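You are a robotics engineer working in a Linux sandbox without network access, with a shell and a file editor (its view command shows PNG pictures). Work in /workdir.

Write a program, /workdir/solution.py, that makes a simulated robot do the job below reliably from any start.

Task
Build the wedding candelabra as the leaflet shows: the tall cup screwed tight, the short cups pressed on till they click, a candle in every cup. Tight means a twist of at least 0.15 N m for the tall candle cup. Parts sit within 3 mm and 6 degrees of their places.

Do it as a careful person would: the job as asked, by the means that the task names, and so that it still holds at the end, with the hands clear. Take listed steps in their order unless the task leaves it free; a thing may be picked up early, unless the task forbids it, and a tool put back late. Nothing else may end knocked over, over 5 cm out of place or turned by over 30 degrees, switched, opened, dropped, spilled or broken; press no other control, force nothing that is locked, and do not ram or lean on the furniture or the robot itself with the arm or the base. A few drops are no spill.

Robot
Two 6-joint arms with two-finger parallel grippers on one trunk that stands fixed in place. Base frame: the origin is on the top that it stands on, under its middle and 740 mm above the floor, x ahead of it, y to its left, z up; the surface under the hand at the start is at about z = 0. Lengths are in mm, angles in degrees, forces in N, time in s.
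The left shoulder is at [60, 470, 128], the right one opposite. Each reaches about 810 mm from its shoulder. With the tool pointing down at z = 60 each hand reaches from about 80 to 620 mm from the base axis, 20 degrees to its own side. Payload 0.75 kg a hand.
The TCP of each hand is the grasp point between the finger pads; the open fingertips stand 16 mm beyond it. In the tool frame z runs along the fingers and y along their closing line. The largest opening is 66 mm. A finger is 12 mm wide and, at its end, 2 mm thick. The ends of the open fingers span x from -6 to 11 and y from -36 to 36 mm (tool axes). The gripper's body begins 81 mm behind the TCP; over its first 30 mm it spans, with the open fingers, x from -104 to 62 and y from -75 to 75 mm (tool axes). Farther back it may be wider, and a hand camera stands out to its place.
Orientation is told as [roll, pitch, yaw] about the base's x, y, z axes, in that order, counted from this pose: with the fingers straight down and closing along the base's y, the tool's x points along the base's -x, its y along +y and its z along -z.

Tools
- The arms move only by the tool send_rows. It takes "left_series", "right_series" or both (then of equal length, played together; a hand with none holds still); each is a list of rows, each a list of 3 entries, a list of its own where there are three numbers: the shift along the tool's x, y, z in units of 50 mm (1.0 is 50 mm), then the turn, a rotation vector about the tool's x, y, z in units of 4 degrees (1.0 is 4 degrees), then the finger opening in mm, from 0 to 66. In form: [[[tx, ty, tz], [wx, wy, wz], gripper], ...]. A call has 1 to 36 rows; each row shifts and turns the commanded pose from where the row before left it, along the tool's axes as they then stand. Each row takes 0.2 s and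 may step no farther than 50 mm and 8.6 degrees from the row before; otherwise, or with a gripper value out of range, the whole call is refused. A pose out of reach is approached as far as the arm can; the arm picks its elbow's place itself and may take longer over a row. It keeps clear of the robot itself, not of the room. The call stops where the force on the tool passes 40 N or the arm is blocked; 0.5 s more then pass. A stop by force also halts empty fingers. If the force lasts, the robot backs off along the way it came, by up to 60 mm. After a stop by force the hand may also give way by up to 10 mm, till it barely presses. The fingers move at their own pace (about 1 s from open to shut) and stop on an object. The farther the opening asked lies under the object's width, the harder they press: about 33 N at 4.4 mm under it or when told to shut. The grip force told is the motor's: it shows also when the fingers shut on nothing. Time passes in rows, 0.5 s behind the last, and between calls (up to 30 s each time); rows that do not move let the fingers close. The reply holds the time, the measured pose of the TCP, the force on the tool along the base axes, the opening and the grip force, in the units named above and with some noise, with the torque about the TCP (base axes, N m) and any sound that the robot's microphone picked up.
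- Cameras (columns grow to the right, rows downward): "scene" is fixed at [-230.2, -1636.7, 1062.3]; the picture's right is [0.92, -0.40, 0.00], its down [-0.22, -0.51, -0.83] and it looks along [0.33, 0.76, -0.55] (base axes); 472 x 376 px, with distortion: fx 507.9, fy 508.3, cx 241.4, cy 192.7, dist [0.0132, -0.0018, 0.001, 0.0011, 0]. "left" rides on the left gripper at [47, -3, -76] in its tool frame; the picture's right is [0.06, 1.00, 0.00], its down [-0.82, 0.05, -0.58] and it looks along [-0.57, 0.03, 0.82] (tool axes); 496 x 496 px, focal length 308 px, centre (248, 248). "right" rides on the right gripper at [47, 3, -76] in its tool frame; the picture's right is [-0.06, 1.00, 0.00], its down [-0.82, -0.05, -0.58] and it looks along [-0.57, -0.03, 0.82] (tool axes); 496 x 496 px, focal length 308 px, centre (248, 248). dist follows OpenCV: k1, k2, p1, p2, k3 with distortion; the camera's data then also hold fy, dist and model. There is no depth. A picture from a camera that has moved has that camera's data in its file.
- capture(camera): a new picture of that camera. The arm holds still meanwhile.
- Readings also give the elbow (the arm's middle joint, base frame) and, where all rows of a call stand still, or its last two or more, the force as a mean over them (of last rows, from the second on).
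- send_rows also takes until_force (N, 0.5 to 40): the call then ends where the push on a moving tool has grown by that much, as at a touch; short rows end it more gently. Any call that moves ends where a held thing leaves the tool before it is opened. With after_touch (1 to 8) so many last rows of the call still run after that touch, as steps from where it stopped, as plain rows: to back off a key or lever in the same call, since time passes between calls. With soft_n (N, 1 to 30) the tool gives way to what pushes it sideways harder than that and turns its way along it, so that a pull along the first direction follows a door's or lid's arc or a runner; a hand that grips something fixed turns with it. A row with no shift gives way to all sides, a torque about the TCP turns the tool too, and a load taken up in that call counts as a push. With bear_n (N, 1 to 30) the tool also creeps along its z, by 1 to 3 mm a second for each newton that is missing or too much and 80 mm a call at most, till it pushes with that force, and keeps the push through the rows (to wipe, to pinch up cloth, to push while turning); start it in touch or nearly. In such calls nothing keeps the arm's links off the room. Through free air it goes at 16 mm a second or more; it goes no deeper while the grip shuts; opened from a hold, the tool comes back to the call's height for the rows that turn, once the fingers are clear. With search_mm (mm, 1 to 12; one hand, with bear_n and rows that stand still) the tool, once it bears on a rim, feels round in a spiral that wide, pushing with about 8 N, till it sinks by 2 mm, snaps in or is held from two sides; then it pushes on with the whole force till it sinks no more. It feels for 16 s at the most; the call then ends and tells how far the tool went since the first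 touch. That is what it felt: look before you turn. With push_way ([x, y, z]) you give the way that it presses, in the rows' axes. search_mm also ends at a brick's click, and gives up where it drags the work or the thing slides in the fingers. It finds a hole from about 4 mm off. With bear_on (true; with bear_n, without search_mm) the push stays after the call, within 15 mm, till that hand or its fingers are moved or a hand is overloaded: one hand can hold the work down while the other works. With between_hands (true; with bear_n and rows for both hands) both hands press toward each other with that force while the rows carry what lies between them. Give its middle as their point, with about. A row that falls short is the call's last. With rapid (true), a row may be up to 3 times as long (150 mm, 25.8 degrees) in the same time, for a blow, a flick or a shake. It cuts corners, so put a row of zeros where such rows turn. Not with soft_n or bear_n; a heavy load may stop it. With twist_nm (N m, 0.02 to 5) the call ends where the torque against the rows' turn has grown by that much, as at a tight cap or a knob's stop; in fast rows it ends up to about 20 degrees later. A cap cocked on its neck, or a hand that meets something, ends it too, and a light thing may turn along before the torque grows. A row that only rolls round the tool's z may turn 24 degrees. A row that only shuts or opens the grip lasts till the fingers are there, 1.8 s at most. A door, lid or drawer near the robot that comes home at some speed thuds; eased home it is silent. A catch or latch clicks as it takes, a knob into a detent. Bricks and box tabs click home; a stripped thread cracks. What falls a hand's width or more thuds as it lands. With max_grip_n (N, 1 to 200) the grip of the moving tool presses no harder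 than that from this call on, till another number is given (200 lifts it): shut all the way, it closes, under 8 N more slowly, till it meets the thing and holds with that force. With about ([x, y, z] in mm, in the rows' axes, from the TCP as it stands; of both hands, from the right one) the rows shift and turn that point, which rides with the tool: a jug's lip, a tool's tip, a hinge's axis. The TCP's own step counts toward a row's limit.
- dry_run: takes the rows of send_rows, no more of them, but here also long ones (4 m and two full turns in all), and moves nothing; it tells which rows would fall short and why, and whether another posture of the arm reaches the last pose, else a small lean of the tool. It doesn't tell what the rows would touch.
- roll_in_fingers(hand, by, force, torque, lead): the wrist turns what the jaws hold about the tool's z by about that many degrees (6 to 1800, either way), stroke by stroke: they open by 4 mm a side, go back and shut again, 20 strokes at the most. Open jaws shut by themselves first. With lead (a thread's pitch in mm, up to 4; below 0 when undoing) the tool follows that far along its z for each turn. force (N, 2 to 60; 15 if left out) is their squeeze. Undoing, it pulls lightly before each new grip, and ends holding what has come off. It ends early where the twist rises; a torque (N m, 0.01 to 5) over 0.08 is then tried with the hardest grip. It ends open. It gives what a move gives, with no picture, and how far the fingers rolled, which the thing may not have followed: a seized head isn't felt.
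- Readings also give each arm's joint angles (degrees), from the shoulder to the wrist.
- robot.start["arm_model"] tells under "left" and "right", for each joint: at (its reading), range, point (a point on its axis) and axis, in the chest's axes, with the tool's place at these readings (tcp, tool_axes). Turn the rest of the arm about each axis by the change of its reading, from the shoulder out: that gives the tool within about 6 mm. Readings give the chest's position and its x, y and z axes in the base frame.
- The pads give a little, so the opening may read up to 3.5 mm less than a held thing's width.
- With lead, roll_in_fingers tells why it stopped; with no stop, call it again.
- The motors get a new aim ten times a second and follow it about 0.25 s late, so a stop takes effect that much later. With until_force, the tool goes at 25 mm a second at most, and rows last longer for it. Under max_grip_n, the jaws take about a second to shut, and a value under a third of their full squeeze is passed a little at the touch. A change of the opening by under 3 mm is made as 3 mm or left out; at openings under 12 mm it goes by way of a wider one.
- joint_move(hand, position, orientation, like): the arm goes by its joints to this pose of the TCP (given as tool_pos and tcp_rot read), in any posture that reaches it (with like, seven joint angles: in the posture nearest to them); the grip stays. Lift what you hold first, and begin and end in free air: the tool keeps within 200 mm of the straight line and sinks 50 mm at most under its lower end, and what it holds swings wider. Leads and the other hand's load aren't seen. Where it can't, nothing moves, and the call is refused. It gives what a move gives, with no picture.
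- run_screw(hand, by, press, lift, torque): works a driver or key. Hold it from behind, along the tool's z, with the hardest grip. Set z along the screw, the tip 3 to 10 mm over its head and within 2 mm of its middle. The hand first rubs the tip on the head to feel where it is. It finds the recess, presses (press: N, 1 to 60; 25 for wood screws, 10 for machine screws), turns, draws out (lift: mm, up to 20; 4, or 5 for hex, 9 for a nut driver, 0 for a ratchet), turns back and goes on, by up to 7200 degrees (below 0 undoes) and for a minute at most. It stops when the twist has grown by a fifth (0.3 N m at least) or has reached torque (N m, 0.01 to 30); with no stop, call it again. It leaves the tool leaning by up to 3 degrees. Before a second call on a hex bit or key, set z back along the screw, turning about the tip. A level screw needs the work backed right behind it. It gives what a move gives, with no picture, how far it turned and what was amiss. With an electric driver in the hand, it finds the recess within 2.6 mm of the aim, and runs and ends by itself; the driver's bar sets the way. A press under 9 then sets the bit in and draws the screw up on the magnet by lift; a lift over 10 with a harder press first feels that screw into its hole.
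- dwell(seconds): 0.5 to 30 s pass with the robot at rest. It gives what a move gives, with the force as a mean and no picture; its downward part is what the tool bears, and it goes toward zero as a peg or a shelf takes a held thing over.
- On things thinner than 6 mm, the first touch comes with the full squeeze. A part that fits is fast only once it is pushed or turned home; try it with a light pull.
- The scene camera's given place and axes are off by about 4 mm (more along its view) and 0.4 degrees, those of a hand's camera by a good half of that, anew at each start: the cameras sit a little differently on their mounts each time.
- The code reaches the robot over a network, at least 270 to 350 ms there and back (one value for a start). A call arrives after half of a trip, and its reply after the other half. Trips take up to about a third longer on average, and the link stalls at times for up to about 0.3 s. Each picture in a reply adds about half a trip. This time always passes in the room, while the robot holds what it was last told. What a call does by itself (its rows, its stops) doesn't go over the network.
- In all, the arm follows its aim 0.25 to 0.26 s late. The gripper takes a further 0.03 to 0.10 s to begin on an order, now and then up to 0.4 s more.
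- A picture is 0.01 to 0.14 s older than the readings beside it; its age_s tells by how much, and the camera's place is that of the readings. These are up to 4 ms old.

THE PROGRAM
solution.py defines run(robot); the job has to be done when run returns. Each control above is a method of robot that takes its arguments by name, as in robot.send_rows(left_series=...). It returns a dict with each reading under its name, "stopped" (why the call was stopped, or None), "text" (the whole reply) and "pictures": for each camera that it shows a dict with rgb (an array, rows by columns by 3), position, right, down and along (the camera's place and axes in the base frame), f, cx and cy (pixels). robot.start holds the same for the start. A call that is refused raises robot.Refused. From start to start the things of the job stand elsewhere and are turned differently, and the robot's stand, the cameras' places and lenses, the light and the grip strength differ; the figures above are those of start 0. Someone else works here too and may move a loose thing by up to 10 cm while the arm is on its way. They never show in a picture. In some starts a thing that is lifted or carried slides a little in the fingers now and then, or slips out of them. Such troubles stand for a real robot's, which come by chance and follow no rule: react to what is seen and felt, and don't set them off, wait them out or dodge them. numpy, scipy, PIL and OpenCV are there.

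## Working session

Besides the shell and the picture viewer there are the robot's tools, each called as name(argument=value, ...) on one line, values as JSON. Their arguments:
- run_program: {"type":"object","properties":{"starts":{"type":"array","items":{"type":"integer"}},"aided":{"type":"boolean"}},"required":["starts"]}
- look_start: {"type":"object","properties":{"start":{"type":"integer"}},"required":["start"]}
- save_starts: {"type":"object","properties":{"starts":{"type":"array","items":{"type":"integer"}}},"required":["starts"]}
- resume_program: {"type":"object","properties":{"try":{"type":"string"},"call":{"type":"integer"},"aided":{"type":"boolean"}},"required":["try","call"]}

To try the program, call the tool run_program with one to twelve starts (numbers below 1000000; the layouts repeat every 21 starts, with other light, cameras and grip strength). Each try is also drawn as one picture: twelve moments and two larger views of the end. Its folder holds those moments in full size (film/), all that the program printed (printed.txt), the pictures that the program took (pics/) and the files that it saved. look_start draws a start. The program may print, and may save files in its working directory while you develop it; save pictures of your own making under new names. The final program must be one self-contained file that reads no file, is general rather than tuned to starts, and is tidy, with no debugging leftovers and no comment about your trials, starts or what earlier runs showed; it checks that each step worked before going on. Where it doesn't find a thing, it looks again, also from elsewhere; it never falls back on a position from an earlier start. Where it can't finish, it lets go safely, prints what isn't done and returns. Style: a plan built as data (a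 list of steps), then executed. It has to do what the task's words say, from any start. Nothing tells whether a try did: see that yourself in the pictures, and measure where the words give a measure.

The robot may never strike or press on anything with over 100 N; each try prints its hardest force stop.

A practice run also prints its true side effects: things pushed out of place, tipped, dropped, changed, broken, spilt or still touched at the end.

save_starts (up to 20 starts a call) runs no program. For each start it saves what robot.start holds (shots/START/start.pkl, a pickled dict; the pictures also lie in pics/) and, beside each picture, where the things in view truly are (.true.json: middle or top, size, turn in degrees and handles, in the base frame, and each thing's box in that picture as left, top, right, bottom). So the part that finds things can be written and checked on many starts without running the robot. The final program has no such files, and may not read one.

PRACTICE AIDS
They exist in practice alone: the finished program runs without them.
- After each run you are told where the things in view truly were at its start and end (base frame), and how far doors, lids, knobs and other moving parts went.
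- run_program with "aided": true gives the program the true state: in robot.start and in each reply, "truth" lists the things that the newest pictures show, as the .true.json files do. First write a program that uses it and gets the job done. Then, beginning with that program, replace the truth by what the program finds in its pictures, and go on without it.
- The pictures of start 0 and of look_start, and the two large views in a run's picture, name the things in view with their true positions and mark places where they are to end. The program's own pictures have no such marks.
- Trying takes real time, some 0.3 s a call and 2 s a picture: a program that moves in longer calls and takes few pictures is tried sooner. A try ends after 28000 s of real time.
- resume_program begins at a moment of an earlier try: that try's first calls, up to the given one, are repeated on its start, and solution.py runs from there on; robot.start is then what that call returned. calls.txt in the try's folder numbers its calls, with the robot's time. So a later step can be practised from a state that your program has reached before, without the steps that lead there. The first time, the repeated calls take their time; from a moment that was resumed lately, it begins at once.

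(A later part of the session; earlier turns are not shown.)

View /workdir/runs/029_start21/film.png

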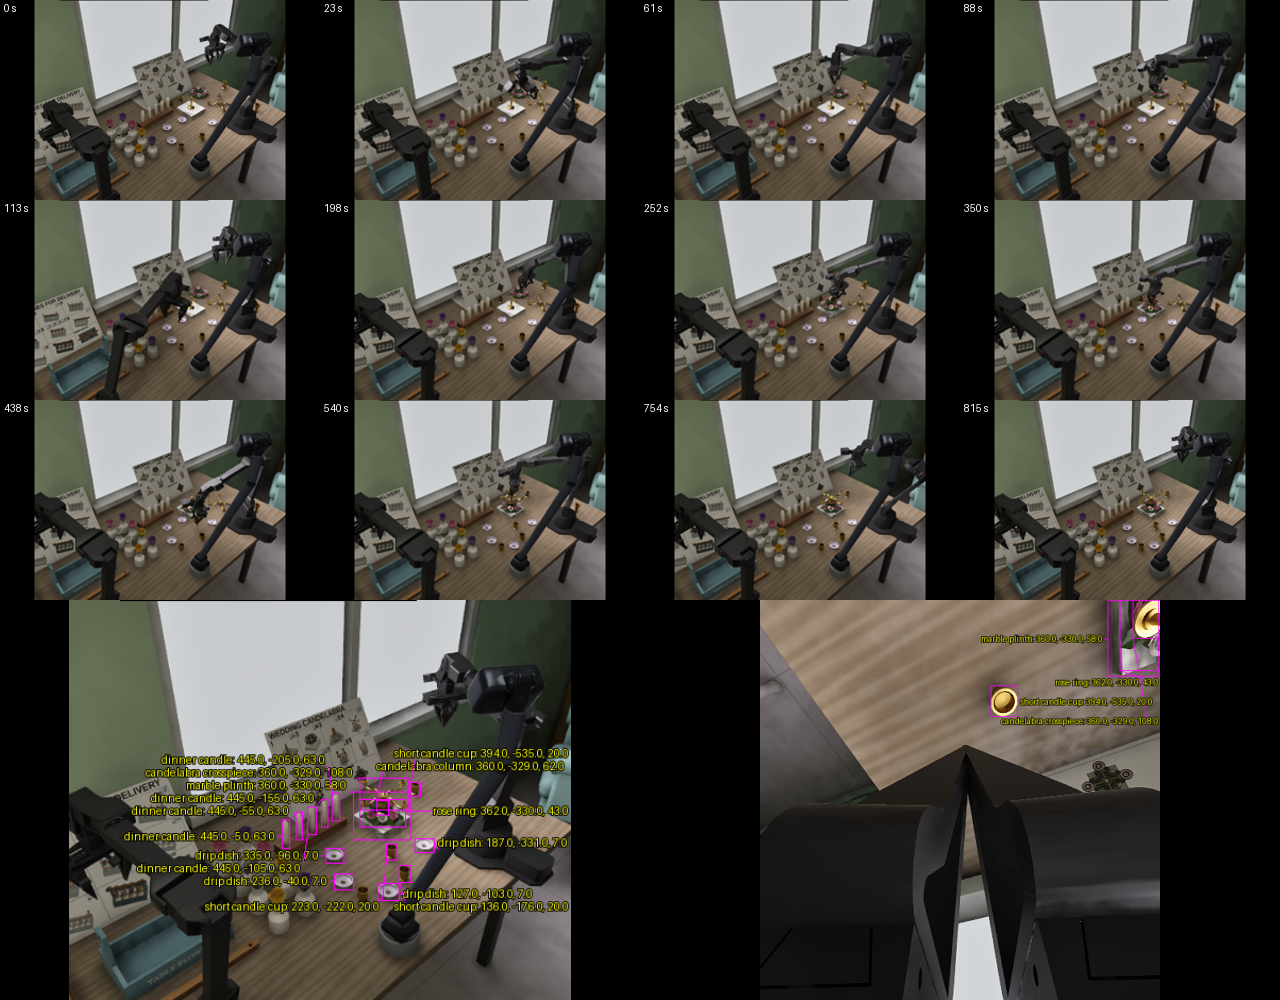

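```bash
cd /workdir && wc -l src/*.py && cat src/10_geometry.py src/20_shapes.py
```

```text
  143 src/10_geometry.py
  178 src/20_shapes.py
  258 src/30_vision.py
  193 src/40_arm.py
  103 src/50_calibration.py
  291 src/60_bench.py
  109 src/70_grips.py
  273 src/80_skills.py
  200 src/90_plan.py
 1748 total
"""Builds the wedding candelabra as its leaflet shows.

Each arm first calibrates itself against the plinth and the drip dishes. The parts are then found in the hand
cameras' pictures and measured by fitting their known shapes to the edges seen: on the table, in the fingers,
and in their places. Lengths are in mm, angles in degrees (joint angles in radians), poses are 4x4 matrices.
"""
from contextlib import suppress
from dataclasses import dataclass
from itertools import product
from typing import Callable

import cv2
import numpy as np
from scipy import ndimage
from scipy.spatial.transform import Rotation


class Trouble(Exception):
    """A step did not work; the message says what was seen or felt."""


# ---------------------------------------------------------------- poses and kinematics

def shift(x=0.0, y=0.0, z=0.0):
    x, y, z = np.broadcast_arrays(x, y, z)
    pose = np.tile(np.eye(4), x.shape + (1, 1))
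    pose[..., :3, 3] = np.stack([x, y, z], -1)
    return pose


def turn(axis, degrees):
    angle = np.radians(degrees)
    i, j = {"x": (1, 2), "y": (2, 0), "z": (0, 1)}[axis]
    pose = np.tile(np.eye(4), np.shape(angle) + (1, 1))
    pose[..., i, i] = pose[..., j, j] = np.cos(angle)
    pose[..., j, i] = np.sin(angle)
    pose[..., i, j] = -np.sin(angle)
    return pose


def twist(values):
    """The pose given by a shift (three numbers) and a rotation vector (three more)."""
    pose = shift(*values[:3])
    pose[:3, :3] = Rotation.from_rotvec(values[3:], degrees=True).as_matrix()
    return pose


def untwist(pose):
    return np.r_[pose[:3, 3], Rotation.from_matrix(pose[:3, :3]).as_rotvec(degrees=True)]


def apply(pose, points):
    return np.asarray(points, float) @ pose[:3, :3].T + pose[:3, 3]


def norm(vectors):
    return np.linalg.norm(vectors, axis=-1)


def wrap(degrees, period=360.0):
    return (degrees + period / 2) % period - period / 2


def yaw_of(pose):
    return np.degrees(np.arctan2(pose[1, 0], pose[0, 0]))


def lean_of(pose):
    return np.degrees(np.arccos(np.clip(pose[2, 2], -1, 1)))


def squared(pose, like):
    """The pose on the table under a square thing, turned by quarters to be as like the other as it can."""
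    return shift(*pose[:2, 3]) @ turn("z", yaw_of(like) + wrap(yaw_of(pose) - yaw_of(like), 90))


def tool_axes(azimuth, tilt=0.0):
    """Fingers down, camera looking along the azimuth, fingertips tilted forward."""
    return turn("z", azimuth) @ turn("y", 180.0 - np.asarray(tilt))


inv = np.linalg.inv
SHOULDER = {"right": np.array([60.0, -470.0, 128.0]), "left": np.array([60.0, 470.0, 128.0])}
UPPER_ARM, ELBOW_OFFSET, FOREARM, HAND = 300.0, 60.0, 300.0, 199.7
JOINT_MIN = np.radians([-150, -55, 32, -110, 16, -150])
JOINT_MAX = np.radians([150, 72, 165, 110, 121, 150])


def forward(side, joints):
    q = np.moveaxis(np.degrees(joints), -1, 0)
    return (shift(*SHOULDER[side]) @ turn("z", q[0]) @ turn("y", q[1]) @ shift(ELBOW_OFFSET, 0, UPPER_ARM)
            @ turn("y", q[2]) @ shift(z=FOREARM) @ turn("z", q[3]) @ turn("y", q[4]) @ turn("z", q[5])
            @ shift(z=HAND))


def inverse(side, pose):
    """Joint angles with the elbow up; for a pose out of reach, those of the stretched arm."""
    wrist = pose[..., :3, 3] - HAND * pose[..., :3, 2] - SHOULDER[side]
    upper, skew = np.hypot(UPPER_ARM, ELBOW_OFFSET), np.arctan2(ELBOW_OFFSET, UPPER_ARM)
    bend = np.arccos(np.clip((norm(wrist) ** 2 - upper ** 2 - FOREARM ** 2) / (2 * upper * FOREARM), -1, 1))
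    waist = np.arctan2(wrist[..., 1], wrist[..., 0])
    shoulder = (np.arctan2(norm(wrist[..., :2]), wrist[..., 2]) - skew
                - np.arctan2(FOREARM * np.sin(bend), upper + FOREARM * np.cos(bend)))
    m = turn("y", -np.degrees(shoulder + bend + skew)) @ turn("z", -np.degrees(waist)) @ pose
    return np.stack([waist, shoulder, bend + skew, np.arctan2(m[..., 1, 2], m[..., 0, 2]),
                     np.arccos(np.clip(m[..., 2, 2], -1, 1)), np.arctan2(m[..., 2, 1], -m[..., 2, 0])], -1)


def polar(side, pose):
    """Azimuth, radius and height of a tool pose about the shoulder; its yaw from that azimuth, its tilt and roll."""
    x, y = pose[:2, 3] - SHOULDER[side][:2]
    azimuth = np.degrees(np.arctan2(y, x))
    yaw, pitch, roll = Rotation.from_matrix((pose @ tool_axes(0))[:3, :3]).as_euler("ZYX", degrees=True)
    return np.array([azimuth, np.hypot(x, y), pose[2, 3], wrap(yaw - azimuth), -pitch, -roll])


def from_polar(side, values):
    azimuth, radius, z, yaw, tilt, roll = np.moveaxis(np.array(values, float), -1, 0)
    return (shift(*SHOULDER[side][:2]) @ turn("z", azimuth) @ shift(radius, 0, z) @ tool_axes(yaw, tilt)
            @ turn("x", roll))


def sweep(side, start, end, stride, eased=False):
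    """Poses from one set of polar values to another, at most a stride (and a quarter as many degrees) apart."""
    change = end - start
    length = norm([np.radians(change[0]) * max(start[1], end[1]), change[1], change[2]])
    angle = norm([change[0] + change[3], change[4], change[5]])
    count = int(max(length, 4 * angle) / stride * (1.57 if eased else 1)) + 1
    shares = np.arange(1, count + 1) / count
    return from_polar(side, start + np.outer((1 - np.cos(np.pi * shares)) / 2 if eased else shares, change))


def least_squares(residuals, start, spread, noise, rounds=4, expected=None):
    """Robust Gauss-Newton; each unknown is held to its expected value by its spread."""
    x = np.array(start, float)
    expected = np.zeros(len(x)) if expected is None else expected
    for _ in range(rounds):
        r = residuals(x)
        jacobian = np.array([residuals(x + step) - r for step in 1e-3 * np.eye(len(x))]).T / 1e-3
        weight = 0.1 / (noise ** 2 + r ** 2)
        normal = jacobian.T @ (jacobian * weight[:, None]) + np.diag(spread ** -2.0)
        x -= np.linalg.solve(normal, jacobian.T @ (weight * r) + (x - expected) / spread ** 2)
    return x
# ---------------------------------------------------------------- the parts' shapes

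def circle(radius, z, count, phase=0.0):
    angle = np.radians(phase + np.arange(count) * 360.0 / count)
    return np.c_[radius * np.cos(angle), radius * np.sin(angle), np.full(count, float(z))]


class Lathe:
    """A turned solid, given by the corners (radius, height) of its section, counter-clockwise."""

    def __init__(self, *corners):
        self.corners = np.array(corners, float)
        self.steps = np.roll(self.corners, -1, 0) - self.corners
        self.normals = self.steps[:, ::-1] * [1, -1] / norm(self.steps)[:, None]
        section = np.zeros((520, 280), np.uint8)
        cv2.fillPoly(section, [np.int32(self.corners * 4)], 1)
        self.section = cv2.erode(section, np.ones((3, 3))) > 0

    def contains(self, points):
        row, column = np.int32(points[..., 2] * 4), np.int32(norm(points[..., :2]) * 4)
        return self.section[row.clip(0, 519), column.clip(0, 279)] & (row > 0)

    def edges(self, eye):
        """Points on the outlines and sharp rims seen from eye, and the edges' directions there."""
        points, ways = [], []
        for i, ((radius, z), step, normal) in enumerate(zip(self.corners, self.steps, self.normals)):
            if radius > 0:
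                rim = circle(radius, z, int(np.clip(radius * 2.5, 12, 56)))
                sight = np.c_[rim[:, :2] @ eye[:2] / radius - radius, eye[2] - rim[:, 2]]
                before, after = sight @ self.normals[i - 1] > 0, sight @ normal > 0
                rim = rim[(before != after) | (before & (normal @ self.normals[i - 1] < 0.55))]
                points.append(rim)
                ways.append(np.cross([0, 0, 1], rim) / radius)
            count = int(norm(step) / 2.5)
            if count and normal[0] > 0.3:
                r, h = (self.corners[i] + np.outer((np.arange(count) + 0.5) / count, step)).T
                cosine = (r - normal[1] * (eye[2] - h) / normal[0]) / max(norm(eye[:2]), 1e-6)
                r, h, cosine = (values[abs(cosine) < 1] for values in (r, h, cosine))
                for sign in (-1, 1):
                    angle = np.arctan2(eye[1], eye[0]) + sign * np.arccos(cosine)
                    outward = np.c_[np.cos(angle), np.sin(angle)]
                    points.append(np.c_[outward * r[:, None], h])
                    ways.append(np.c_[outward * step[0], np.full(len(h), step[1])] / norm(step))
        return np.vstack(points), np.vstack(ways)


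class Block:
    """A square prism. Its edges are those of its top, and with upright=True its two outlines as well."""

    def __init__(self, half, bottom, top, count, upright=False):
        self.half, self.bottom, self.top, self.count, self.upright = half, bottom, top, count, upright

    def contains(self, points):
        z = points[..., 2]
        return (abs(points[..., :2]).max(-1) < self.half - 0.3) & (z > self.bottom) & (z < self.top - 0.3)

    def edges(self, eye):
        points, ways = [], []
        along = np.linspace(-0.85, 0.85, self.count)
        for quarter in turn("z", np.arange(4) * 90.0):
            points.append(apply(quarter, [(self.half, self.half * s, self.top) for s in along]))
            ways.append(np.tile(quarter[:3, 1], (self.count, 1)))
            x, y, _ = apply(quarter.T, eye)
            if self.upright and (x > self.half) != (y > self.half):
                heights = np.arange(self.bottom + 4, self.top, 3.0)
                points.append(apply(quarter, [(self.half, self.half, z) for z in heights]))
                ways.append(np.tile([0, 0, 1.0], (len(heights), 1)))
        return np.vstack(points), np.vstack(ways)


@dataclass(eq=False)
class Shape:
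    name: str
    solids: list            # (solid, its place in the part)
    bulk: list              # (x, y, radius, top): upright cylinders that enclose the part
    marks: list = ()        # (colour, points, weight): the colours by which it is spotted
    period: float = 0.0     # the turn after which it looks the same; 0 for a round part
    width: float = 0.0      # where the fingers hold it
    grip_height: float = 0.0
    core: float = np.inf    # seen from close by, only the edges this near its axis are true to the model

    @property
    def height(self):
        return max(top for *_, top in self.bulk)

    @property
    def underside(self):
        return np.vstack([circle(r, 0, int(r / 3) + 1) + (x, y, 0)
                          for x, y, radius, _ in self.bulk for r in np.arange(radius, 0, -15)])

    def hides(self, points, eye):
        """Which of the points lie behind the part, seen from eye."""
        rays = (eye - points) / norm(eye - points)[:, None]
        probes = points[:, None] + rays[:, None] * np.r_[1.2:12:1.2, 12:130:2.5][:, None]
        return np.any([solid.contains(probes - place).any(1) for solid, place in self.solids], 0)

    def edges(self, eye):
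        found = [solid.edges(eye - place) for solid, place in self.solids]
        points = np.vstack([points + place for (points, _), (_, place) in zip(found, self.solids)])
        seen = ~self.hides(points, eye) & ((norm(eye) > 220) | (norm(points[:, :2]) < self.core))
        return points[seen], np.vstack([ways for _, ways in found])[seen]


def round_part(name, section, width, grip_height, marks):
    solid = Lathe(*section)
    return Shape(name, [(solid, MIDDLE)], [(0, 0, *solid.corners.max(0))], marks, 0, width, grip_height)


def brass_marks(*heights):
    return [("brass", circle(6, z, 4), 1 / len(heights)) for z in heights]


MIDDLE = np.zeros(3)
ARM_ENDS = circle(85, 0, 4)
ROSES = circle(48, 0, 8)
PLINTH_TOP, DOME_TOP, POST_TOP, STUD_TOP = 24.0, 34.0, 104.0, 117.0
PAN_TOP, STEP_TOP, PIN_TOP = 21.0, 26.0, 38.0

SLAB = Shape("plinth", [(Block(64.7, 0, 22, 14), MIDDLE)],
             [(0, 0, 22, DOME_TOP), (0, 0, 5, STUD_TOP)] + [(x, y, 46, 23) for x, y, _ in circle(46, 0, 4, 45)],
             [("white", np.r_[circle(55, 22, 4), circle(77, 22, 4, 45), circle(60, 22, 8, 22.5)], 0.8),
              ("white", np.r_[circle(77, 22, 4), circle(84, 22, 8, 22.5)], -0.8),
              ("brass", circle(13, 28, 6), 0.3)], period=90)
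POST = Shape("post", [(Lathe((0, 22), (22, 22), (22, 26), (15, 32), (9, DOME_TOP), (0, DOME_TOP)), MIDDLE),
                      (Block(4.5, DOME_TOP, POST_TOP, 3, upright=True), MIDDLE),
                      (Lathe((0, POST_TOP), (3, POST_TOP), (3, 116), (2.2, STUD_TOP), (0, STUD_TOP)), MIDDLE)],
             [(0, 0, 6.5, STUD_TOP)], period=90)
ROSE = Lathe((0, 12), (6, 13), (12, 21), (14, 30), (12.5, 35), (8, 38), (0, 39))
RING = Shape("rose ring", [(Lathe((22.7, 0), (57, 0), (57, 8), (22.7, 8)), MIDDLE)] + [(ROSE, p) for p in ROSES],
             [(0, 0, 71, 16)] + [(x, y, 14, 39) for x, y, _ in ROSES],
             [("pink", np.vstack([circle(8, 32, 5) + p for p in ROSES[::2]]), 0.7), ("green", circle(28, 8, 8), 0.4)],
             period=90, width=28, grip_height=32, core=25)
ARM_END = Shape("arm's end", [(Lathe((0, 18), (11.7, 18), (11.9, PAN_TOP), (7, PAN_TOP), (7, STEP_TOP), (4, STEP_TOP),
                                     (4, 36), (2.7, PIN_TOP), (0, PIN_TOP)), MIDDLE)], [(0, 0, 12.5, PIN_TOP)])
CROSSPIECE = Shape("crosspiece",
                   [(Lathe((0, 0), (15.3, 0), (15.2, 14), (0, 14)), MIDDLE), (Block(4.9, 14, 14, 4), MIDDLE)]
                   + [(ARM_END.solids[0][0], p) for p in ARM_ENDS],
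                   [(0, 0, 15, 14)] + [(x, y, 12.5, PIN_TOP) for x, y, _ in ARM_ENDS]
                   + [(x, y, 5, 18) for r in (24, 38, 52, 66) for x, y, _ in circle(r, 0, 4)],
                   [("brass", circle(10, 12, 4, 45), 0.25), ("brass", np.r_[circle(30, 8, 4), circle(55, 8, 4)], 0.3),
                    ("brass", np.r_[circle(79, 21, 4), circle(91, 21, 4)], 0.55)], period=90, width=30, grip_height=16)
COLUMN = round_part("column", [(7.5, 0), (14.5, 0), (14.6, 4), (9.5, 7), (9.5, 12), (13.7, 16), (16.1, 21.7), (17.1, 28),
                               (16.2, 34), (12.9, 39.4), (8.8, 45.3), (14.4, 51.3), (14.9, 55.9), (8.1, 55.9)], 33, 36,
                    brass_marks(12, 27, 39))
TALL_CUP = round_part("tall cup", [(0, 0), (11.8, 0), (11.8, 3), (8.9, 6), (8.9, 31), (14.1, 37.1), (14.7, 57.6),
                                   (15.3, 58.6), (15.8, 59.7), (12.6, 59.7), (11.9, 56.5), (10.9, 38), (0, 38)], 31, 53,
                      brass_marks(12, 33, 48))
SHORT_CUP = round_part("short cup", [(0, 0), (11.8, 0), (11.9, 3), (8.5, 6), (8.5, 11), (14.2, 16.4), (14.8, 37),
                                     (15.2, 37.6), (15.9, 38.7), (12.7, 38.7), (11.8, 35.6), (10.9, 17), (0, 17)], 31, 32,
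                       brass_marks(12, 21, 33))
DISH = round_part("drip dish", [(8.5, 0.7), (12, 0), (25.4, 2.2), (27.1, 12.8), (24.2, 12.7), (24.2, 4), (7.2, 3.7)],
                  54, 18, [("white", circle(18, 8, 8), 1.0), ("white", circle(36, 8, 8), -0.8)])
CANDLE = round_part("candle", [(0, 0), (10.6, 0), (10.4, 91.5), (9, 100.5), (3.4, 109), (0, 109)], 21, 75,
                    [("wax", circle(3, z, 4), 0.34) for z in (37, 62, 87)]
                    + [("wax", circle(25, z, 8), -0.3) for z in (37, 62, 87)])
RACK_FLOOR = 8.0
RACK = Shape("candle rack", [(Block(25, 0, 30, 2), np.array([x, 0.0, 0.0])) for x in range(-100, 101, 50)],
             [(x, 0, 29, 30) for x in range(-100, 101, 25)], period=180)


@dataclass(eq=False)
class Thing:
    shape: Shape
    pose: np.ndarray        # in the base frame; while it is held, in the tool's frame
    placed: bool = False

    @property
    def xy(self):
        return self.pose[:2, 3]

    @property
    def bulk(self):
        """Cylinders (x, y, radius, top) that stand on the table and enclose the thing."""
        x, y, radius, top = np.transpose(self.shape.bulk)
        lean = np.sin(np.radians(lean_of(self.pose)))
        shares = np.linspace(0, 1, 2 + int(lean * self.shape.height / 12)) if lean > 0.1 else [1]
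        ends = [apply(self.pose, np.c_[x, y, top * share]) for share in shares]
        return np.vstack([np.c_[end[:, :2], radius, end[:, 2] + radius * lean] for end in ends])
```

```bash
cd /workdir && cat src/30_vision.py
```

```text
# ---------------------------------------------------------------- pictures

TABLE_LOW, TABLE_HIGH = np.array([-20.0, -800.0]), np.array([660.0, 300.0])


def mount_of(side):
    """The hand camera's pose in the tool frame, as it is meant to be."""
    sign = 1 if side == "right" else -1
    pose = shift(47.0, 2.8 * sign, -75.7)
    axes = [[-0.0599 * sign, -0.8166, -0.574], [0.9982, -0.049 * sign, -0.0344 * sign], [0.0, -0.5751, 0.8181]]
    pose[:3, :3] = Rotation.from_matrix(axes).as_matrix()
    return pose


def finger_outline(gap, sign):
    """Corners of a finger as the hand camera sees it: outer edge, two tip corners, inner edge."""
    corners = np.array([[14.06, 16.14, -15], [8.64, 0.07, 16], [-1.51, -0.12, 15.31], [-18.2, 4.58, -30]])
    return (corners + [0, gap / 2, 0]) * [1, sign, 1]


def ramp(values, low, high):
    return np.clip((values - low) / (high - low), 0, 1)


def likeness(colour, rgb):
    """How much pixels look like one of the named colours, from 0 to 1."""
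    red, green, blue = np.moveaxis(np.log(rgb / 225 + 0.03), -1, 0)
    warm, yellow = red - green, green - blue
    if colour == "brass":
        return ramp(yellow - 0.6 * warm, 0.17, 0.33) * ramp(warm, -0.12, -0.04)
    if colour == "white":
        return ramp(yellow, 0.1, 0.05) * ramp(green, -0.9, -0.6) * ramp(warm, 0.2, 0.12)
    if colour == "pink":
        return ramp(warm - yellow, 0.4, 0.7) * ramp(warm, 0.25, 0.4)
    if colour == "green":
        return ramp(warm, -0.05, -0.13)
    if colour == "wax":
        return ramp(yellow - warm, 0.03, 0.1) * ramp(yellow, 0.33, 0.26) * ramp(warm, 0.15, 0.11) * ramp(warm, -0.05, 0.0)
    return ramp(abs(warm - 0.11), 0.11, 0.07) * ramp(abs(yellow - 0.15), 0.16, 0.12) * ramp(green, -1.5, -1.2)


class View:
    """One picture of a hand camera, with the joint readings that go with it."""

    def __init__(self, arm, picture):
        self.arm, self.gap, self.focal = arm, arm.gap, picture["f"]
        self.centre = np.array([picture["cx"], picture["cy"]]) - 0.5
        self.joints = inverse(arm.side, arm.camera_bias @ camera_pose(picture) @ inv(mount_of(arm.side)))
        self.image = cv2.GaussianBlur(picture["rgb"], (0, 0), 0.6)
        self.clear = np.zeros(self.image.shape[:2], np.uint8)
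        self.clear[3:-3, 3:-3] = 1
        for sign in (-1, 1):
            outer, near, far, inner = self.pixels(apply(inv(arm.mount), finger_outline(self.gap, sign)))
            side = self.centre[0] + sign * 400
            corners = [near + (outer - near) * 9, near, far, far + (inner - far) * 9, (side, 900)]
            cv2.fillPoly(self.clear, [np.int32(corners)], 0)
            cv2.fillPoly(self.clear, [np.int32([far + (0, 18), (side, 225), (side, 900)])], 0)
        self.clear = cv2.erode(self.clear, np.ones((7, 7)))

    @property
    def tool(self):
        return self.arm.true_pose(self.joints)

    @property
    def camera(self):
        return self.tool @ self.arm.mount

    def pixels(self, points):
        """Projects points that are given in the camera's frame."""
        return points[..., :2] / np.maximum(points[..., 2:], 1.0) * self.focal + self.centre

    def project(self, points):
        return self.pixels(apply(inv(self.camera), points))

    def sample(self, pixels, image=None):
        image = self.image if image is None else image
        return cv2.remap(image, np.float32(pixels.clip(-9, 999)), None, cv2.INTER_LINEAR).astype(np.float32)

    def shows(self, pixels):
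        column, row = np.moveaxis(np.int32(pixels.clip(0, len(self.clear) - 1)), -1, 0)
        return self.clear[row, column] > 0

    def cover(self, shape, pose):
        """Leaves out the part of the picture that a thing in the fingers takes up."""
        for x, y, radius, top in shape.bulk:
            rims = np.vstack([circle(radius + 1, z, 24) + (x, y, 0) for z in (0, top)])
            pixels = self.project(apply(pose, rims))
            cv2.fillConvexPoly(self.clear, cv2.convexHull(np.int32(pixels.clip(-2000, 2000))), 0)


def camera_pose(picture):
    pose = shift(*picture["position"])
    pose[:3, :3] = Rotation.from_matrix(np.c_[picture["right"], picture["down"], picture["along"]]).as_matrix()
    return pose


class Edges:
    """Points on a model's edges in one view, with the picture's edges found across each of them."""

    def __init__(self, view, pose, points, ways, span, pale=False):
        self.view, self.points, self.span = view, points, span
        self.to_camera = inv(view.camera) @ pose
        self.pixels = view.pixels(apply(self.to_camera, points))
        along = view.pixels(apply(self.to_camera, points + 0.1 * ways)) - self.pixels
        along /= norm(along)[:, None] + 1e-9
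        self.normals = along[:, ::-1] * [-1, 1]
        self.steps = np.arange(-span - 1, span + 1.1, 0.5)
        across = self.pixels[:, None] + self.normals[:, None] * self.steps[:, None]
        profile = np.mean([view.sample(across + along[:, None] * s) for s in (-1.2, 0, 1.2)], 0)
        change = profile[:, 2:] - profile[:, :-2]
        slope = np.maximum(-change[..., 2], 0) if pale else norm(change) / 1.4
        left, middle, right = slope[:, :-2], slope[:, 1:-1], slope[:, 2:]
        peak = (middle > left) & (middle >= right) & (middle > 3.5)
        self.offsets = self.steps[2:-2] + 0.25 * (left - right) / np.minimum(left - 2 * middle + right, -1e-6) * peak
        self.strength = peak * middle / (middle + (25 if pale else 12))

    def moved(self, motion):
        """How far across the edges the points move in the picture, for a motion in the model's frame."""
        return ((self.view.pixels(apply(self.to_camera @ motion, self.points)) - self.pixels) * self.normals).sum(1)

    def nearest(self, expected, window):
        """The offset and the strength of the best edge near the expected offset, for each point."""
        merit = self.strength * np.exp(-0.5 * ((self.offsets - np.reshape(expected, (-1, 1))) / window) ** 2)
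        rows, best = np.arange(len(merit)), merit.argmax(1)
        return self.offsets[rows, best], merit[rows, best]


def edges_of(view, shape, pose, span, others=()):
    """The edges of a part that a view should show; others are the things that may hide them."""
    eye = view.camera[:3, 3]
    points, ways = shape.edges(apply(inv(pose), eye))
    seen = view.shows(view.project(apply(pose, points)))
    for other in others:
        if seen.any():
            into = inv(other.pose)
            seen[seen] = ~other.shape.hides(apply(into @ pose, points[seen]), apply(into, eye))
    if seen.sum() < np.clip(0.2 * len(seen), 10, 30):
        return None
    return Edges(view, pose, points[seen], ways[seen], span, pale=shape is SLAB)


def fit(shape, pose, views, spread, others=(), pivot=np.eye(4)):
    """Moves a part's pose till its edges match the views.

    It moves by about the spread: along the axes of the pivot, a pose in the part's frame, and about them.
    Returns the pose, and from 0 to 1 how well the edges are borne out.
    """
    def motion(values):
        return pivot @ twist(values) @ inv(pivot)

    spread = np.maximum(np.array(spread, float), 1e-3)
    start, random, quality = pose, np.random.default_rng(0), 0.0
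    for narrowing in (1.0, 0.3, 0.0):
        found = []
        for view in views:
            scale = view.focal / norm(view.camera[:3, 3] - pose[:3, 3])
            span = np.ceil(3 + narrowing * scale * 2 * (spread[:3].max() + spread[3:].max()))
            found.append(edges_of(view, shape, pose, min(span, 40), others))
        found = [edges for edges in found if edges]
        if not found:
            return pose, 0.0
        slopes = [np.transpose([edges.moved(motion(step)) / 0.01 for step in 0.01 * np.eye(6)]) for edges in found]
        gone, best = untwist(inv(start @ pivot) @ pose @ pivot), np.zeros(6)
        for share in (1.0, 0.4, 0.15) if narrowing else ():
            trials = np.vstack([best, best + random.normal(size=(500, 6)) * spread * narrowing * share])
            merit = -0.006 * (((trials + gone) / spread) ** 2).sum(1) * sum(len(s) for s in slopes)
            for edges, slope in zip(found, slopes):
                blur = 1.4 + 0.12 * edges.span * share
                field = ndimage.gaussian_filter1d(ndimage.maximum_filter1d(edges.strength, 3), blur) * blur
                index = np.int32((trials @ slope.T + edges.span) * 2 + 0.5).clip(0, field.shape[1] - 1)
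                merit += field[np.arange(len(slope)), index].sum(1)
            best = trials[merit.argmax()]
        slope = np.vstack(slopes)
        for window in (2.0, 1.5, 1.0, 0.8):
            offset, merit = np.hstack([edges.nearest(s @ best, window) for edges, s in zip(found, slopes)])
            weight = merit / (1 + (offset - slope @ best) ** 2)
            best = np.linalg.solve(slope.T @ (slope * weight[:, None]) + np.diag(spread ** -2.0),
                                   slope.T @ (weight * offset) - gone / spread ** 2)
        pose, quality = pose @ motion(best), float(np.mean(merit > 0.25))
    return pose, quality


def best_of(fits):
    return max(fits, key=lambda result: result[1])


def nearest_views(views, shape, pose, most=6):
    ends = apply(pose, [[0, 0, 0], [0, 0, shape.height]])
    shown = [view for view in views if view.shows(view.project(ends)).all()]
    return sorted(shown, key=lambda view: norm(view.camera[:3, 3] - ends[0]))[:most]


class Mosaic:
    """The colours that several views show over a stretch of the table, at any height."""
    CELL = 3.0

    def __init__(self, views, low, high):
        self.views, self.layers = views, {}
        self.grid = np.stack(np.meshgrid(*(np.arange(a, b, self.CELL) for a, b in zip(low, high)), indexing="ij"), -1)

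    def layer(self, colour, z):
        if (colour, z) not in self.layers:
            points = np.dstack([self.grid, np.full(self.grid.shape[:2], z)])
            total, count = np.zeros((2,) + points.shape[:2], np.float32)
            for view in self.views:
                pixels = view.project(points)
                weight = view.shows(pixels) * ramp(-norm(points - view.camera[:3, 3]), -750, -350)
                total += weight * likeness(colour, view.sample(pixels))
                count += weight
            self.layers[colour, z] = total / (count + 0.05)
        return self.layers[colour, z]

    def spot(self, shape, most, base=0.0, least=0.3):
        """The likeliest poses of a part that stands at the height base, going by its colours."""
        yaws = np.arange(0, shape.period or 1, 4.0)
        scores = np.zeros((len(yaws),) + self.grid.shape[:2], np.float32)
        for score, yaw in zip(scores, yaws):
            for colour, points, weight in shape.marks:
                layer = self.layer(colour, base + points[0, 2])
                for x, y, _ in apply(turn("z", yaw), points) / self.CELL:
                    move = np.float32([[1, 0, -y], [0, 1, -x]])
                    score += weight / len(points) * cv2.warpAffine(layer, move, layer.shape[::-1])
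        score = cv2.GaussianBlur(scores.max(0), (0, 0), 1.0)
        peaks = np.argwhere((score == ndimage.maximum_filter(score, 9)) & (score > least))
        peaks = sorted(peaks, key=lambda peak: -score[tuple(peak)])[:most]
        return [(shift(*self.grid[i, j], base) @ turn("z", yaws[scores[:, i, j].argmax()]), float(score[i, j]))
                for i, j in peaks]


def stereo_points(first, second):
    """Points on textured surfaces, from two views taken side by side."""
    def grey(view):
        return cv2.cvtColor(view.image, cv2.COLOR_RGB2GRAY).astype(np.float32)[::2, ::2]

    def mean(image):
        return cv2.blur(image, (5, 5))

    a, b = grey(first), grey(second)
    lens = np.array([[first.focal / 2, 0, first.centre[0] / 2], [0, first.focal / 2, first.centre[1] / 2], [0, 0, 1]])
    step = inv(second.camera) @ first.camera
    spread_a = mean(a * a) - mean(a) ** 2
    nearness = np.linspace(1 / 1500, 1 / 100, 110)
    match = np.zeros((len(nearness),) + a.shape, np.float32)
    for layer, near in zip(match, nearness):
        plane = lens @ (step[:3, :3] + np.outer(step[:3, 3], [0, 0, near])) @ inv(lens)
        warped, clear = (cv2.warpPerspective(image, plane, a.shape, flags=cv2.INTER_LINEAR | cv2.WARP_INVERSE_MAP)
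                         for image in (b, second.clear[::2, ::2].astype(np.float32)))
        layer[:] = ((mean(a * warped) - mean(a) * mean(warped)) * (mean(clear) > 0.99)
                    / np.sqrt((spread_a + 2) * (mean(warped * warped) - mean(warped) ** 2 + 2)))
    best, index = match.max(0), match.argmax(0)
    rival = np.where(abs(np.arange(len(nearness))[:, None, None] - index) > 3, match, -1).max(0)
    good = (best > 0.88) & (best - rival > 0.12) & (mean(first.clear[::2, ::2].astype(np.float32)) > 0.99)
    labels = np.where(good, index + 9, 0).astype(np.int16)
    cv2.filterSpeckles(labels, 0, 25, 2)
    rows, columns = np.nonzero(labels)
    rays = np.c_[columns, rows, np.ones(len(rows))] @ inv(lens).T
    points = rays / nearness[index[rows, columns], None]
    return apply(first.camera, points[points[:, 2] > 130])
```

```bash
cd /workdir && cat src/40_arm.py src/50_calibration.py
```

```text
# ---------------------------------------------------------------- the arms

OPEN = 66.0
ROW_GRAIN = np.array([0.1, 0.1, 0.1, 0.01, 0.01, 0.01])     # the robot rounds each row to this
WAIST, LIFT, ELBOW, WRIST, ROLL = 0, 1, 2, 4, 5
# how far each joint stays behind its command: under the arm's weight, and for friction
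SAG, FRICTION = np.radians([0, -1.82, -0.69, 0, -4.0, 0]), np.radians([0.22, 0.78, 0.48, 0.21, 0.26, 0.23])


def weight_on(joints, push=0.0):
    """The torque (kg m) that the arm's weight puts on each joint, while the tool pushes down on something."""
    _, shoulder, elbow, _, wrist, _ = np.moveaxis(joints, -1, 0)
    borne = push / 9810
    hand = (0.09 - borne * HAND) * np.sin(shoulder + elbow + wrist)
    forearm = (0.42 - borne * FOREARM) * np.sin(shoulder + elbow) + hand
    upper_arm = (0.13 - borne * ELBOW_OFFSET) * np.cos(shoulder) + (0.66 - borne * UPPER_ARM) * np.sin(shoulder) + forearm
    return np.stack([0 * hand, upper_arm, forearm, 0 * hand, hand, 0 * hand], -1)


class Arm:
    """One arm. All poses given to it and taken from it are true ones, corrected by its calibration."""

    # joint offsets, shift and lean of the foot, shift and turn of the camera, give of shoulder, elbow and wrist
    ERROR_SPREAD = np.array([2.0] * 6 + [4, 4, 4, 0.3, 0.3] + [2, 2, 3, 0.25, 0.25, 0.25] + [0.5, 0.5, 1.0])

    def __init__(self, robot, side):
        self.robot, self.side, self.reply = robot, side, robot.start
        self.errors = np.zeros(len(self.ERROR_SPREAD))
        self.opening, self.held, self.clicked, self.failed = OPEN, None, False, []
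        self.camera_bias = shift(*((self.reading @ mount_of(side))[:3, 3] - robot.start["pictures"][side]["position"]))
        self.goal, self.aim, self.command = self.pose, self.joints, self.reading
        self.heading, self.lag = np.zeros(6), np.zeros(6)

    # ---- where it is

    @property
    def reading(self):
        roll, pitch, yaw = self.reply[self.side + "_tcp_rot"]
        axes = turn("z", yaw) @ turn("y", pitch) @ turn("x", roll) @ tool_axes(0)
        return shift(*self.reply[self.side + "_tool_pos"]) @ axes

    @property
    def gap(self):
        return self.reply[self.side + "_finger_gap"]

    @property
    def joints(self):
        return inverse(self.side, self.reading)

    @property
    def pose(self):
        return self.true_pose(self.joints)

    @property
    def mount(self):
        return shift(*self.errors[11:14]) @ mount_of(self.side) @ twist(np.r_[MIDDLE, self.errors[14:17]])

    @property
    def support(self):
        """The upward force on the tool, from the shoulder's torque; it includes that joint's friction."""
        lever = (self.reading[:3, 3] - SHOULDER[self.side]) / 1000
        torque = np.cross(lever, self.reply[self.side + "_contact_force"]) + self.reply[self.side + "_moment"]
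        return (torque[0] * lever[1] - torque[1] * lever[0]) / (lever[:2] @ lever[:2])

    @property
    def twisting(self):
        """The torque with which the tool turns clockwise, seen from above; it includes the last joint's friction."""
        return self.reply[self.side + "_moment"][2]

    def deflection(self, joints):
        """How far the joints truly are from their readings, in radians."""
        return np.radians(self.errors[:6] + weight_on(joints) * np.insert(self.errors[17:], [0, 2, 3], 0))

    def foot(self):
        shoulder = shift(*SHOULDER[self.side])
        return shoulder @ twist(np.r_[self.errors[6:11], 0]) @ inv(shoulder)

    def true_pose(self, joints):
        return self.foot() @ forward(self.side, joints + self.deflection(joints))

    def joints_for(self, pose):
        """The joint readings at which the tool truly has this pose."""
        true = inverse(self.side, inv(self.foot()) @ pose)
        return true - self.deflection(true - self.deflection(true))

    def reaches(self, poses):
        joints = self.joints_for(poses)
        return ((joints > JOINT_MIN) & (joints < JOINT_MAX)).all(-1)

    def clears_foot(self, poses):
        """Whether the hand stays off the arm's own foot; unturned and leaning away it can come nearest."""
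        joints = self.joints_for(poses)
        poses = forward(self.side, joints)
        tilt, spin = -np.degrees(np.arcsin(poses[..., 2, 0])), np.degrees(joints[..., ROLL])
        nearest = np.minimum(np.interp(tilt, (-25, -15, 0, 14), (118, 122, 142, 192)) + 0.9 * abs(spin), 188 + abs(tilt))
        return (poses[..., 2, 3] > 110) | (norm(poses[..., :2, 3] - SHOULDER[self.side][:2]) > nearest)

    def miss(self, point=MIDDLE):
        """How far a point that rides with the tool is from where the goal would have it."""
        return apply(self.pose, point) - apply(self.goal, point)

    def grips(self, shape):
        return -6 < self.gap - shape.width < 3.5

    def look(self):
        return View(self, self.robot.capture(camera=self.side)["pictures"][self.side])

    # ---- moving it

    def call(self, control, **arguments):
        try:
            self.reply = getattr(self.robot, control)(**arguments)
        except self.robot.Refused as refusal:
            self.command = self.reading
            raise Trouble(f"the robot refuses: {refusal}") from refusal
        self.clicked |= any(sound in self.reply["text"] for sound in ("snap", "click"))
        return self.reply["text"]

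    def anchor(self):
        """Makes the commanded pose known again, and such that the arm stays where it is."""
        self.goal, self.aim, self.heading, self.lag = self.pose, self.joints, np.zeros(6), np.zeros(6)
        self.command = forward(self.side, self.aim + SAG * weight_on(self.aim))
        angles = Rotation.from_matrix((self.command @ tool_axes(0))[:3, :3]).as_euler("xyz", degrees=True)
        self.call("joint_move", hand=self.side, position=self.command[:3, 3].tolist(), orientation=angles.tolist(),
                  like=self.reply[self.side + "_joint angles"])

    def send(self, commands, **options):
        """Plays commanded poses, in as many rows as they need."""
        rows = []
        for command in commands:
            step = untwist(inv(self.command) @ command)
            for left in range(int(max(norm(step[:3]) / 48, norm(step[3:]) / 8.4)) + 1, 0, -1):
                rows.append(np.round(untwist(inv(self.command) @ command) / left / ROW_GRAIN) * ROW_GRAIN)
                self.command = self.command @ twist(rows[-1])
        rows = [[(row[:3] / 50).tolist(), (row[3:] / 4).tolist(), self.opening] for row in rows]
        for first in range(0, len(rows), 36):
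            text = self.call("send_rows", **{self.side + "_series": rows[first:first + 36]}, **options)
            short = self.reply["stopped"] or ("out of reach" if "out of reach" in text else None)
            if short:
                self.anchor()
                if "twist_nm" in options and "torque grew" in short:
                    return
                raise Trouble(f"the {self.side} arm stopped short: {short}")

    def drive(self, aims, push=0.0, **options):
        """Takes the joints through the aims, leading each by its sag and, the way it turns, by its friction."""
        commands = []
        for aim in aims:
            turning = abs(aim - self.aim) > 0.0008
            self.heading = np.where(turning, np.sign(aim - self.aim), self.heading)
            self.aim = np.where(turning, aim, self.aim)
            commands.append(aim + SAG * weight_on(aim, push) + FRICTION * self.heading + self.lag)
        self.send(forward(self.side, np.array(commands)), **options)

    def follow(self, poses):
        self.goal = poses[-1]
        self.drive(self.joints_for(np.array(poses)))

    def learn(self, gain=0.5, joints=(LIFT, ELBOW, WRIST)):
        """Adds a share of the joints' present miss to their lead."""
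        self.lag = (self.lag + gain * (self.aim - self.joints) * np.isin(range(6), joints)).clip(-0.03, 0.03)

    def slope(self, joint, point):
        """How a point that rides with the tool moves for a radian of one joint."""
        return (apply(self.true_pose(self.joints + 1e-4 * np.eye(6)[joint]), point) - apply(self.pose, point)) / 1e-4

    def turn_only(self, turns):
        """Turns some joints, {joint: radians}, from where they are, and leaves the others stuck."""
        self.aim, self.heading = self.joints, np.zeros(6)
        self.drive([self.aim + [turns.get(joint, 0.0) for joint in range(6)]])

    def roll_to(self, degrees, **options):
        """Turns the last joint alone."""
        aims = np.tile(self.aim, (int(abs(degrees - np.degrees(self.aim[ROLL])) / 8.2) + 1, 1))
        aims[:, ROLL] = np.linspace(self.aim[ROLL], np.radians(degrees), len(aims) + 1)[1:]
        self.goal = self.true_pose(aims[-1])
        self.drive(aims, **options)

    def align(self, point, target, tolerance, tries=8):
        """Brings a point that rides with the tool over a target, by the waist and the wrist alone."""
        for _ in range(tries):
            slopes = np.array([self.slope(joint, point)[:2] for joint in (WAIST, WRIST)])
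            turns = np.linalg.solve(slopes.T, target - apply(self.pose, point)[:2])
            turns = {joint: np.clip(angle, -0.03, 0.03) for joint, angle, slope in zip((WAIST, WRIST), turns, slopes)
                     if abs(angle) * norm(slope) > tolerance}
            if not turns:
                return
            self.turn_only(turns)
            self.learn(0.5, list(turns))

    def set_fingers(self, opening, force=None):
        self.opening = float(np.clip(opening, 0, OPEN))
        self.send([self.command], **({"max_grip_n": force} if force else {}))
# ---------------------------------------------------------------- calibration

@dataclass
class Sighting:
    """Edge points of a landmark (of the fingers, where there is none) and where a view shows them."""
    view: View
    landmark: Thing
    points: np.ndarray
    pixels: np.ndarray
    normals: np.ndarray


def sighting_from(edges, landmark, expected=0.0):
    offset, merit = edges.nearest(expected, 1.0)
    good = merit > 0.25
    return Sighting(edges.view, landmark, edges.points[good],
                    (edges.pixels + edges.normals * offset[:, None])[good], edges.normals[good])


def sight_landmark(view, landmark, guess, spread):
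    if norm(view.camera[:3, 3] - guess[:3, 3]) > 620:
        return None
    pose, quality = fit(landmark.shape, guess, [view], spread)
    edges = edges_of(view, landmark.shape, pose, 3)
    return sighting_from(edges, landmark) if edges and quality > (0.75 if landmark.shape is SLAB else 0.55) else None


def sight_fingers(view):
    points, ways = [], []
    for sign in (-1, 1):
        corners = finger_outline(view.gap, sign)
        for a, b in zip(corners, corners[1:]):
            points.append(a + np.outer(np.linspace(0.15, 0.85, 6), b - a))
            ways.append(np.tile(sign * (a - b) / norm(b - a), (6, 1)))
    points, ways = np.vstack(points), np.vstack(ways)
    edges = Edges(view, view.tool, points, ways, 30, pale=True)
    slope = np.transpose([edges.moved(twist(step)) for step in np.eye(6)[:3]])
    trials = np.array(list(product(np.arange(-6, 6.1, 0.5), repeat=3))) * [1, 1, 1.4]
    index = np.int32((trials @ slope.T + edges.span) * 2 + 0.5).clip(0, edges.strength.shape[1] - 1)
    merit = ndimage.gaussian_filter1d(edges.strength, 2.5)[np.arange(len(slope)), index].sum(1)
    return sighting_from(edges, None, slope @ trials[merit.argmax()])


def adjust(sightings, noises):
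    """Fits the arms' errors and the landmarks' places to the sightings; returns the typical miss in pixels."""
    views = list(dict.fromkeys(s.view for s in sightings))
    arms = list(dict.fromkeys(view.arm for view in views))
    landmarks = list(dict.fromkeys(s.landmark for s in sightings if s.landmark))
    counts = [len(s.points) for s in sightings]
    points, pixels, normals = (np.vstack([getattr(s, name) for s in sightings]) for name in ("points", "pixels", "normals"))
    which_view = np.array([views.index(s.view) for s in sightings])
    which_landmark = np.array([landmarks.index(s.landmark) if s.landmark else -1 for s in sightings])
    focal = np.repeat([s.view.focal for s in sightings], counts)[:, None]
    pixels = pixels - np.repeat([s.view.centre for s in sightings], counts, 0)
    joints, size = np.array([view.joints for view in views]), len(Arm.ERROR_SPREAD)

    def residuals(x):
        tools, cameras = np.zeros((2, len(views), 4, 4))
        for i, arm in enumerate(arms):
            arm.errors = x[i * size:(i + 1) * size]
            own = [view.arm is arm for view in views]
            tools[own] = arm.true_pose(joints[own])
            cameras[own] = tools[own] @ arm.mount
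        for landmark, (u, v, yaw) in zip(landmarks, x[len(arms) * size:].reshape(-1, 3)):
            landmark.pose = shift(u, v) @ turn("z", yaw)
        frames = np.where((which_landmark < 0)[:, None, None], tools[which_view],
                          np.array([landmark.pose for landmark in landmarks])[which_landmark])
        into = np.repeat(inv(cameras)[which_view] @ frames, counts, 0)
        seen = np.einsum("nij,nj->ni", into[:, :3, :3], points) + into[:, :3, 3]
        return ((seen[:, :2] / seen[:, 2:] * focal - pixels) * normals).sum(1)

    places = np.ravel([(*landmark.xy, yaw_of(landmark.pose)) for landmark in landmarks])
    x = np.r_[np.hstack([arm.errors for arm in arms]), places]
    spread = np.hstack([Arm.ERROR_SPREAD] * len(arms) + [(99, 99, 99 if t.shape.period else 1e-3) for t in landmarks])
    for noise in noises:
        x = least_squares(residuals, x, spread, noise, 2, np.r_[np.zeros(len(arms) * size), places])
    return float(np.median(abs(residuals(x))))


def calibrate(views, plinth):
    """Finds both arms' errors from all that the views show of the plinth and the dishes."""
    own = [[view for view in views if view.arm is arm] for arm in dict.fromkeys(view.arm for view in views)]
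    fingers = [sight_fingers(view) for some in own for view in some[::4]]
    sightings = []
    for view in views:
        for guess, _ in Mosaic([view], plinth.xy - 170, plinth.xy + 170).spot(SLAB, 1, least=0.45):
            sightings.append(sight_landmark(view, plinth, squared(guess, plinth.pose), (2, 2, 10, 3, 3, 2)))
    sightings = [s for s in sightings if s]
    if len(sightings) < 4:
        raise Trouble("the plinth is not seen clearly enough")
    adjust(sightings + fingers, (10, 3, 1, 0.4))
    landmarks = [plinth]
    for some in own:
        for pose, _ in Mosaic(some, TABLE_LOW, TABLE_HIGH).spot(DISH, 8, least=0.4):
            new = all(norm(pose[:2, 3] - mark.xy) > (85 if mark is plinth else 40) for mark in landmarks)
            if new and sum(fit(DISH, pose, [view], (4, 4, 0, 0, 0, 0))[1] > 0.6 for view in some) >= 2:
                landmarks.append(Thing(DISH, pose))
    for spread in (4, 1.5):
        sightings = [sight_landmark(view, mark, mark.pose, (spread, spread, spread / 3, 0.2, 0.2, 0.5 * (mark is plinth)))
                     for view in views for mark in landmarks]
        miss = adjust([s for s in sightings if s] + fingers, (1, 0.4))
    if miss > 0.6:
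        raise Trouble("the pictures do not agree with one another")
```

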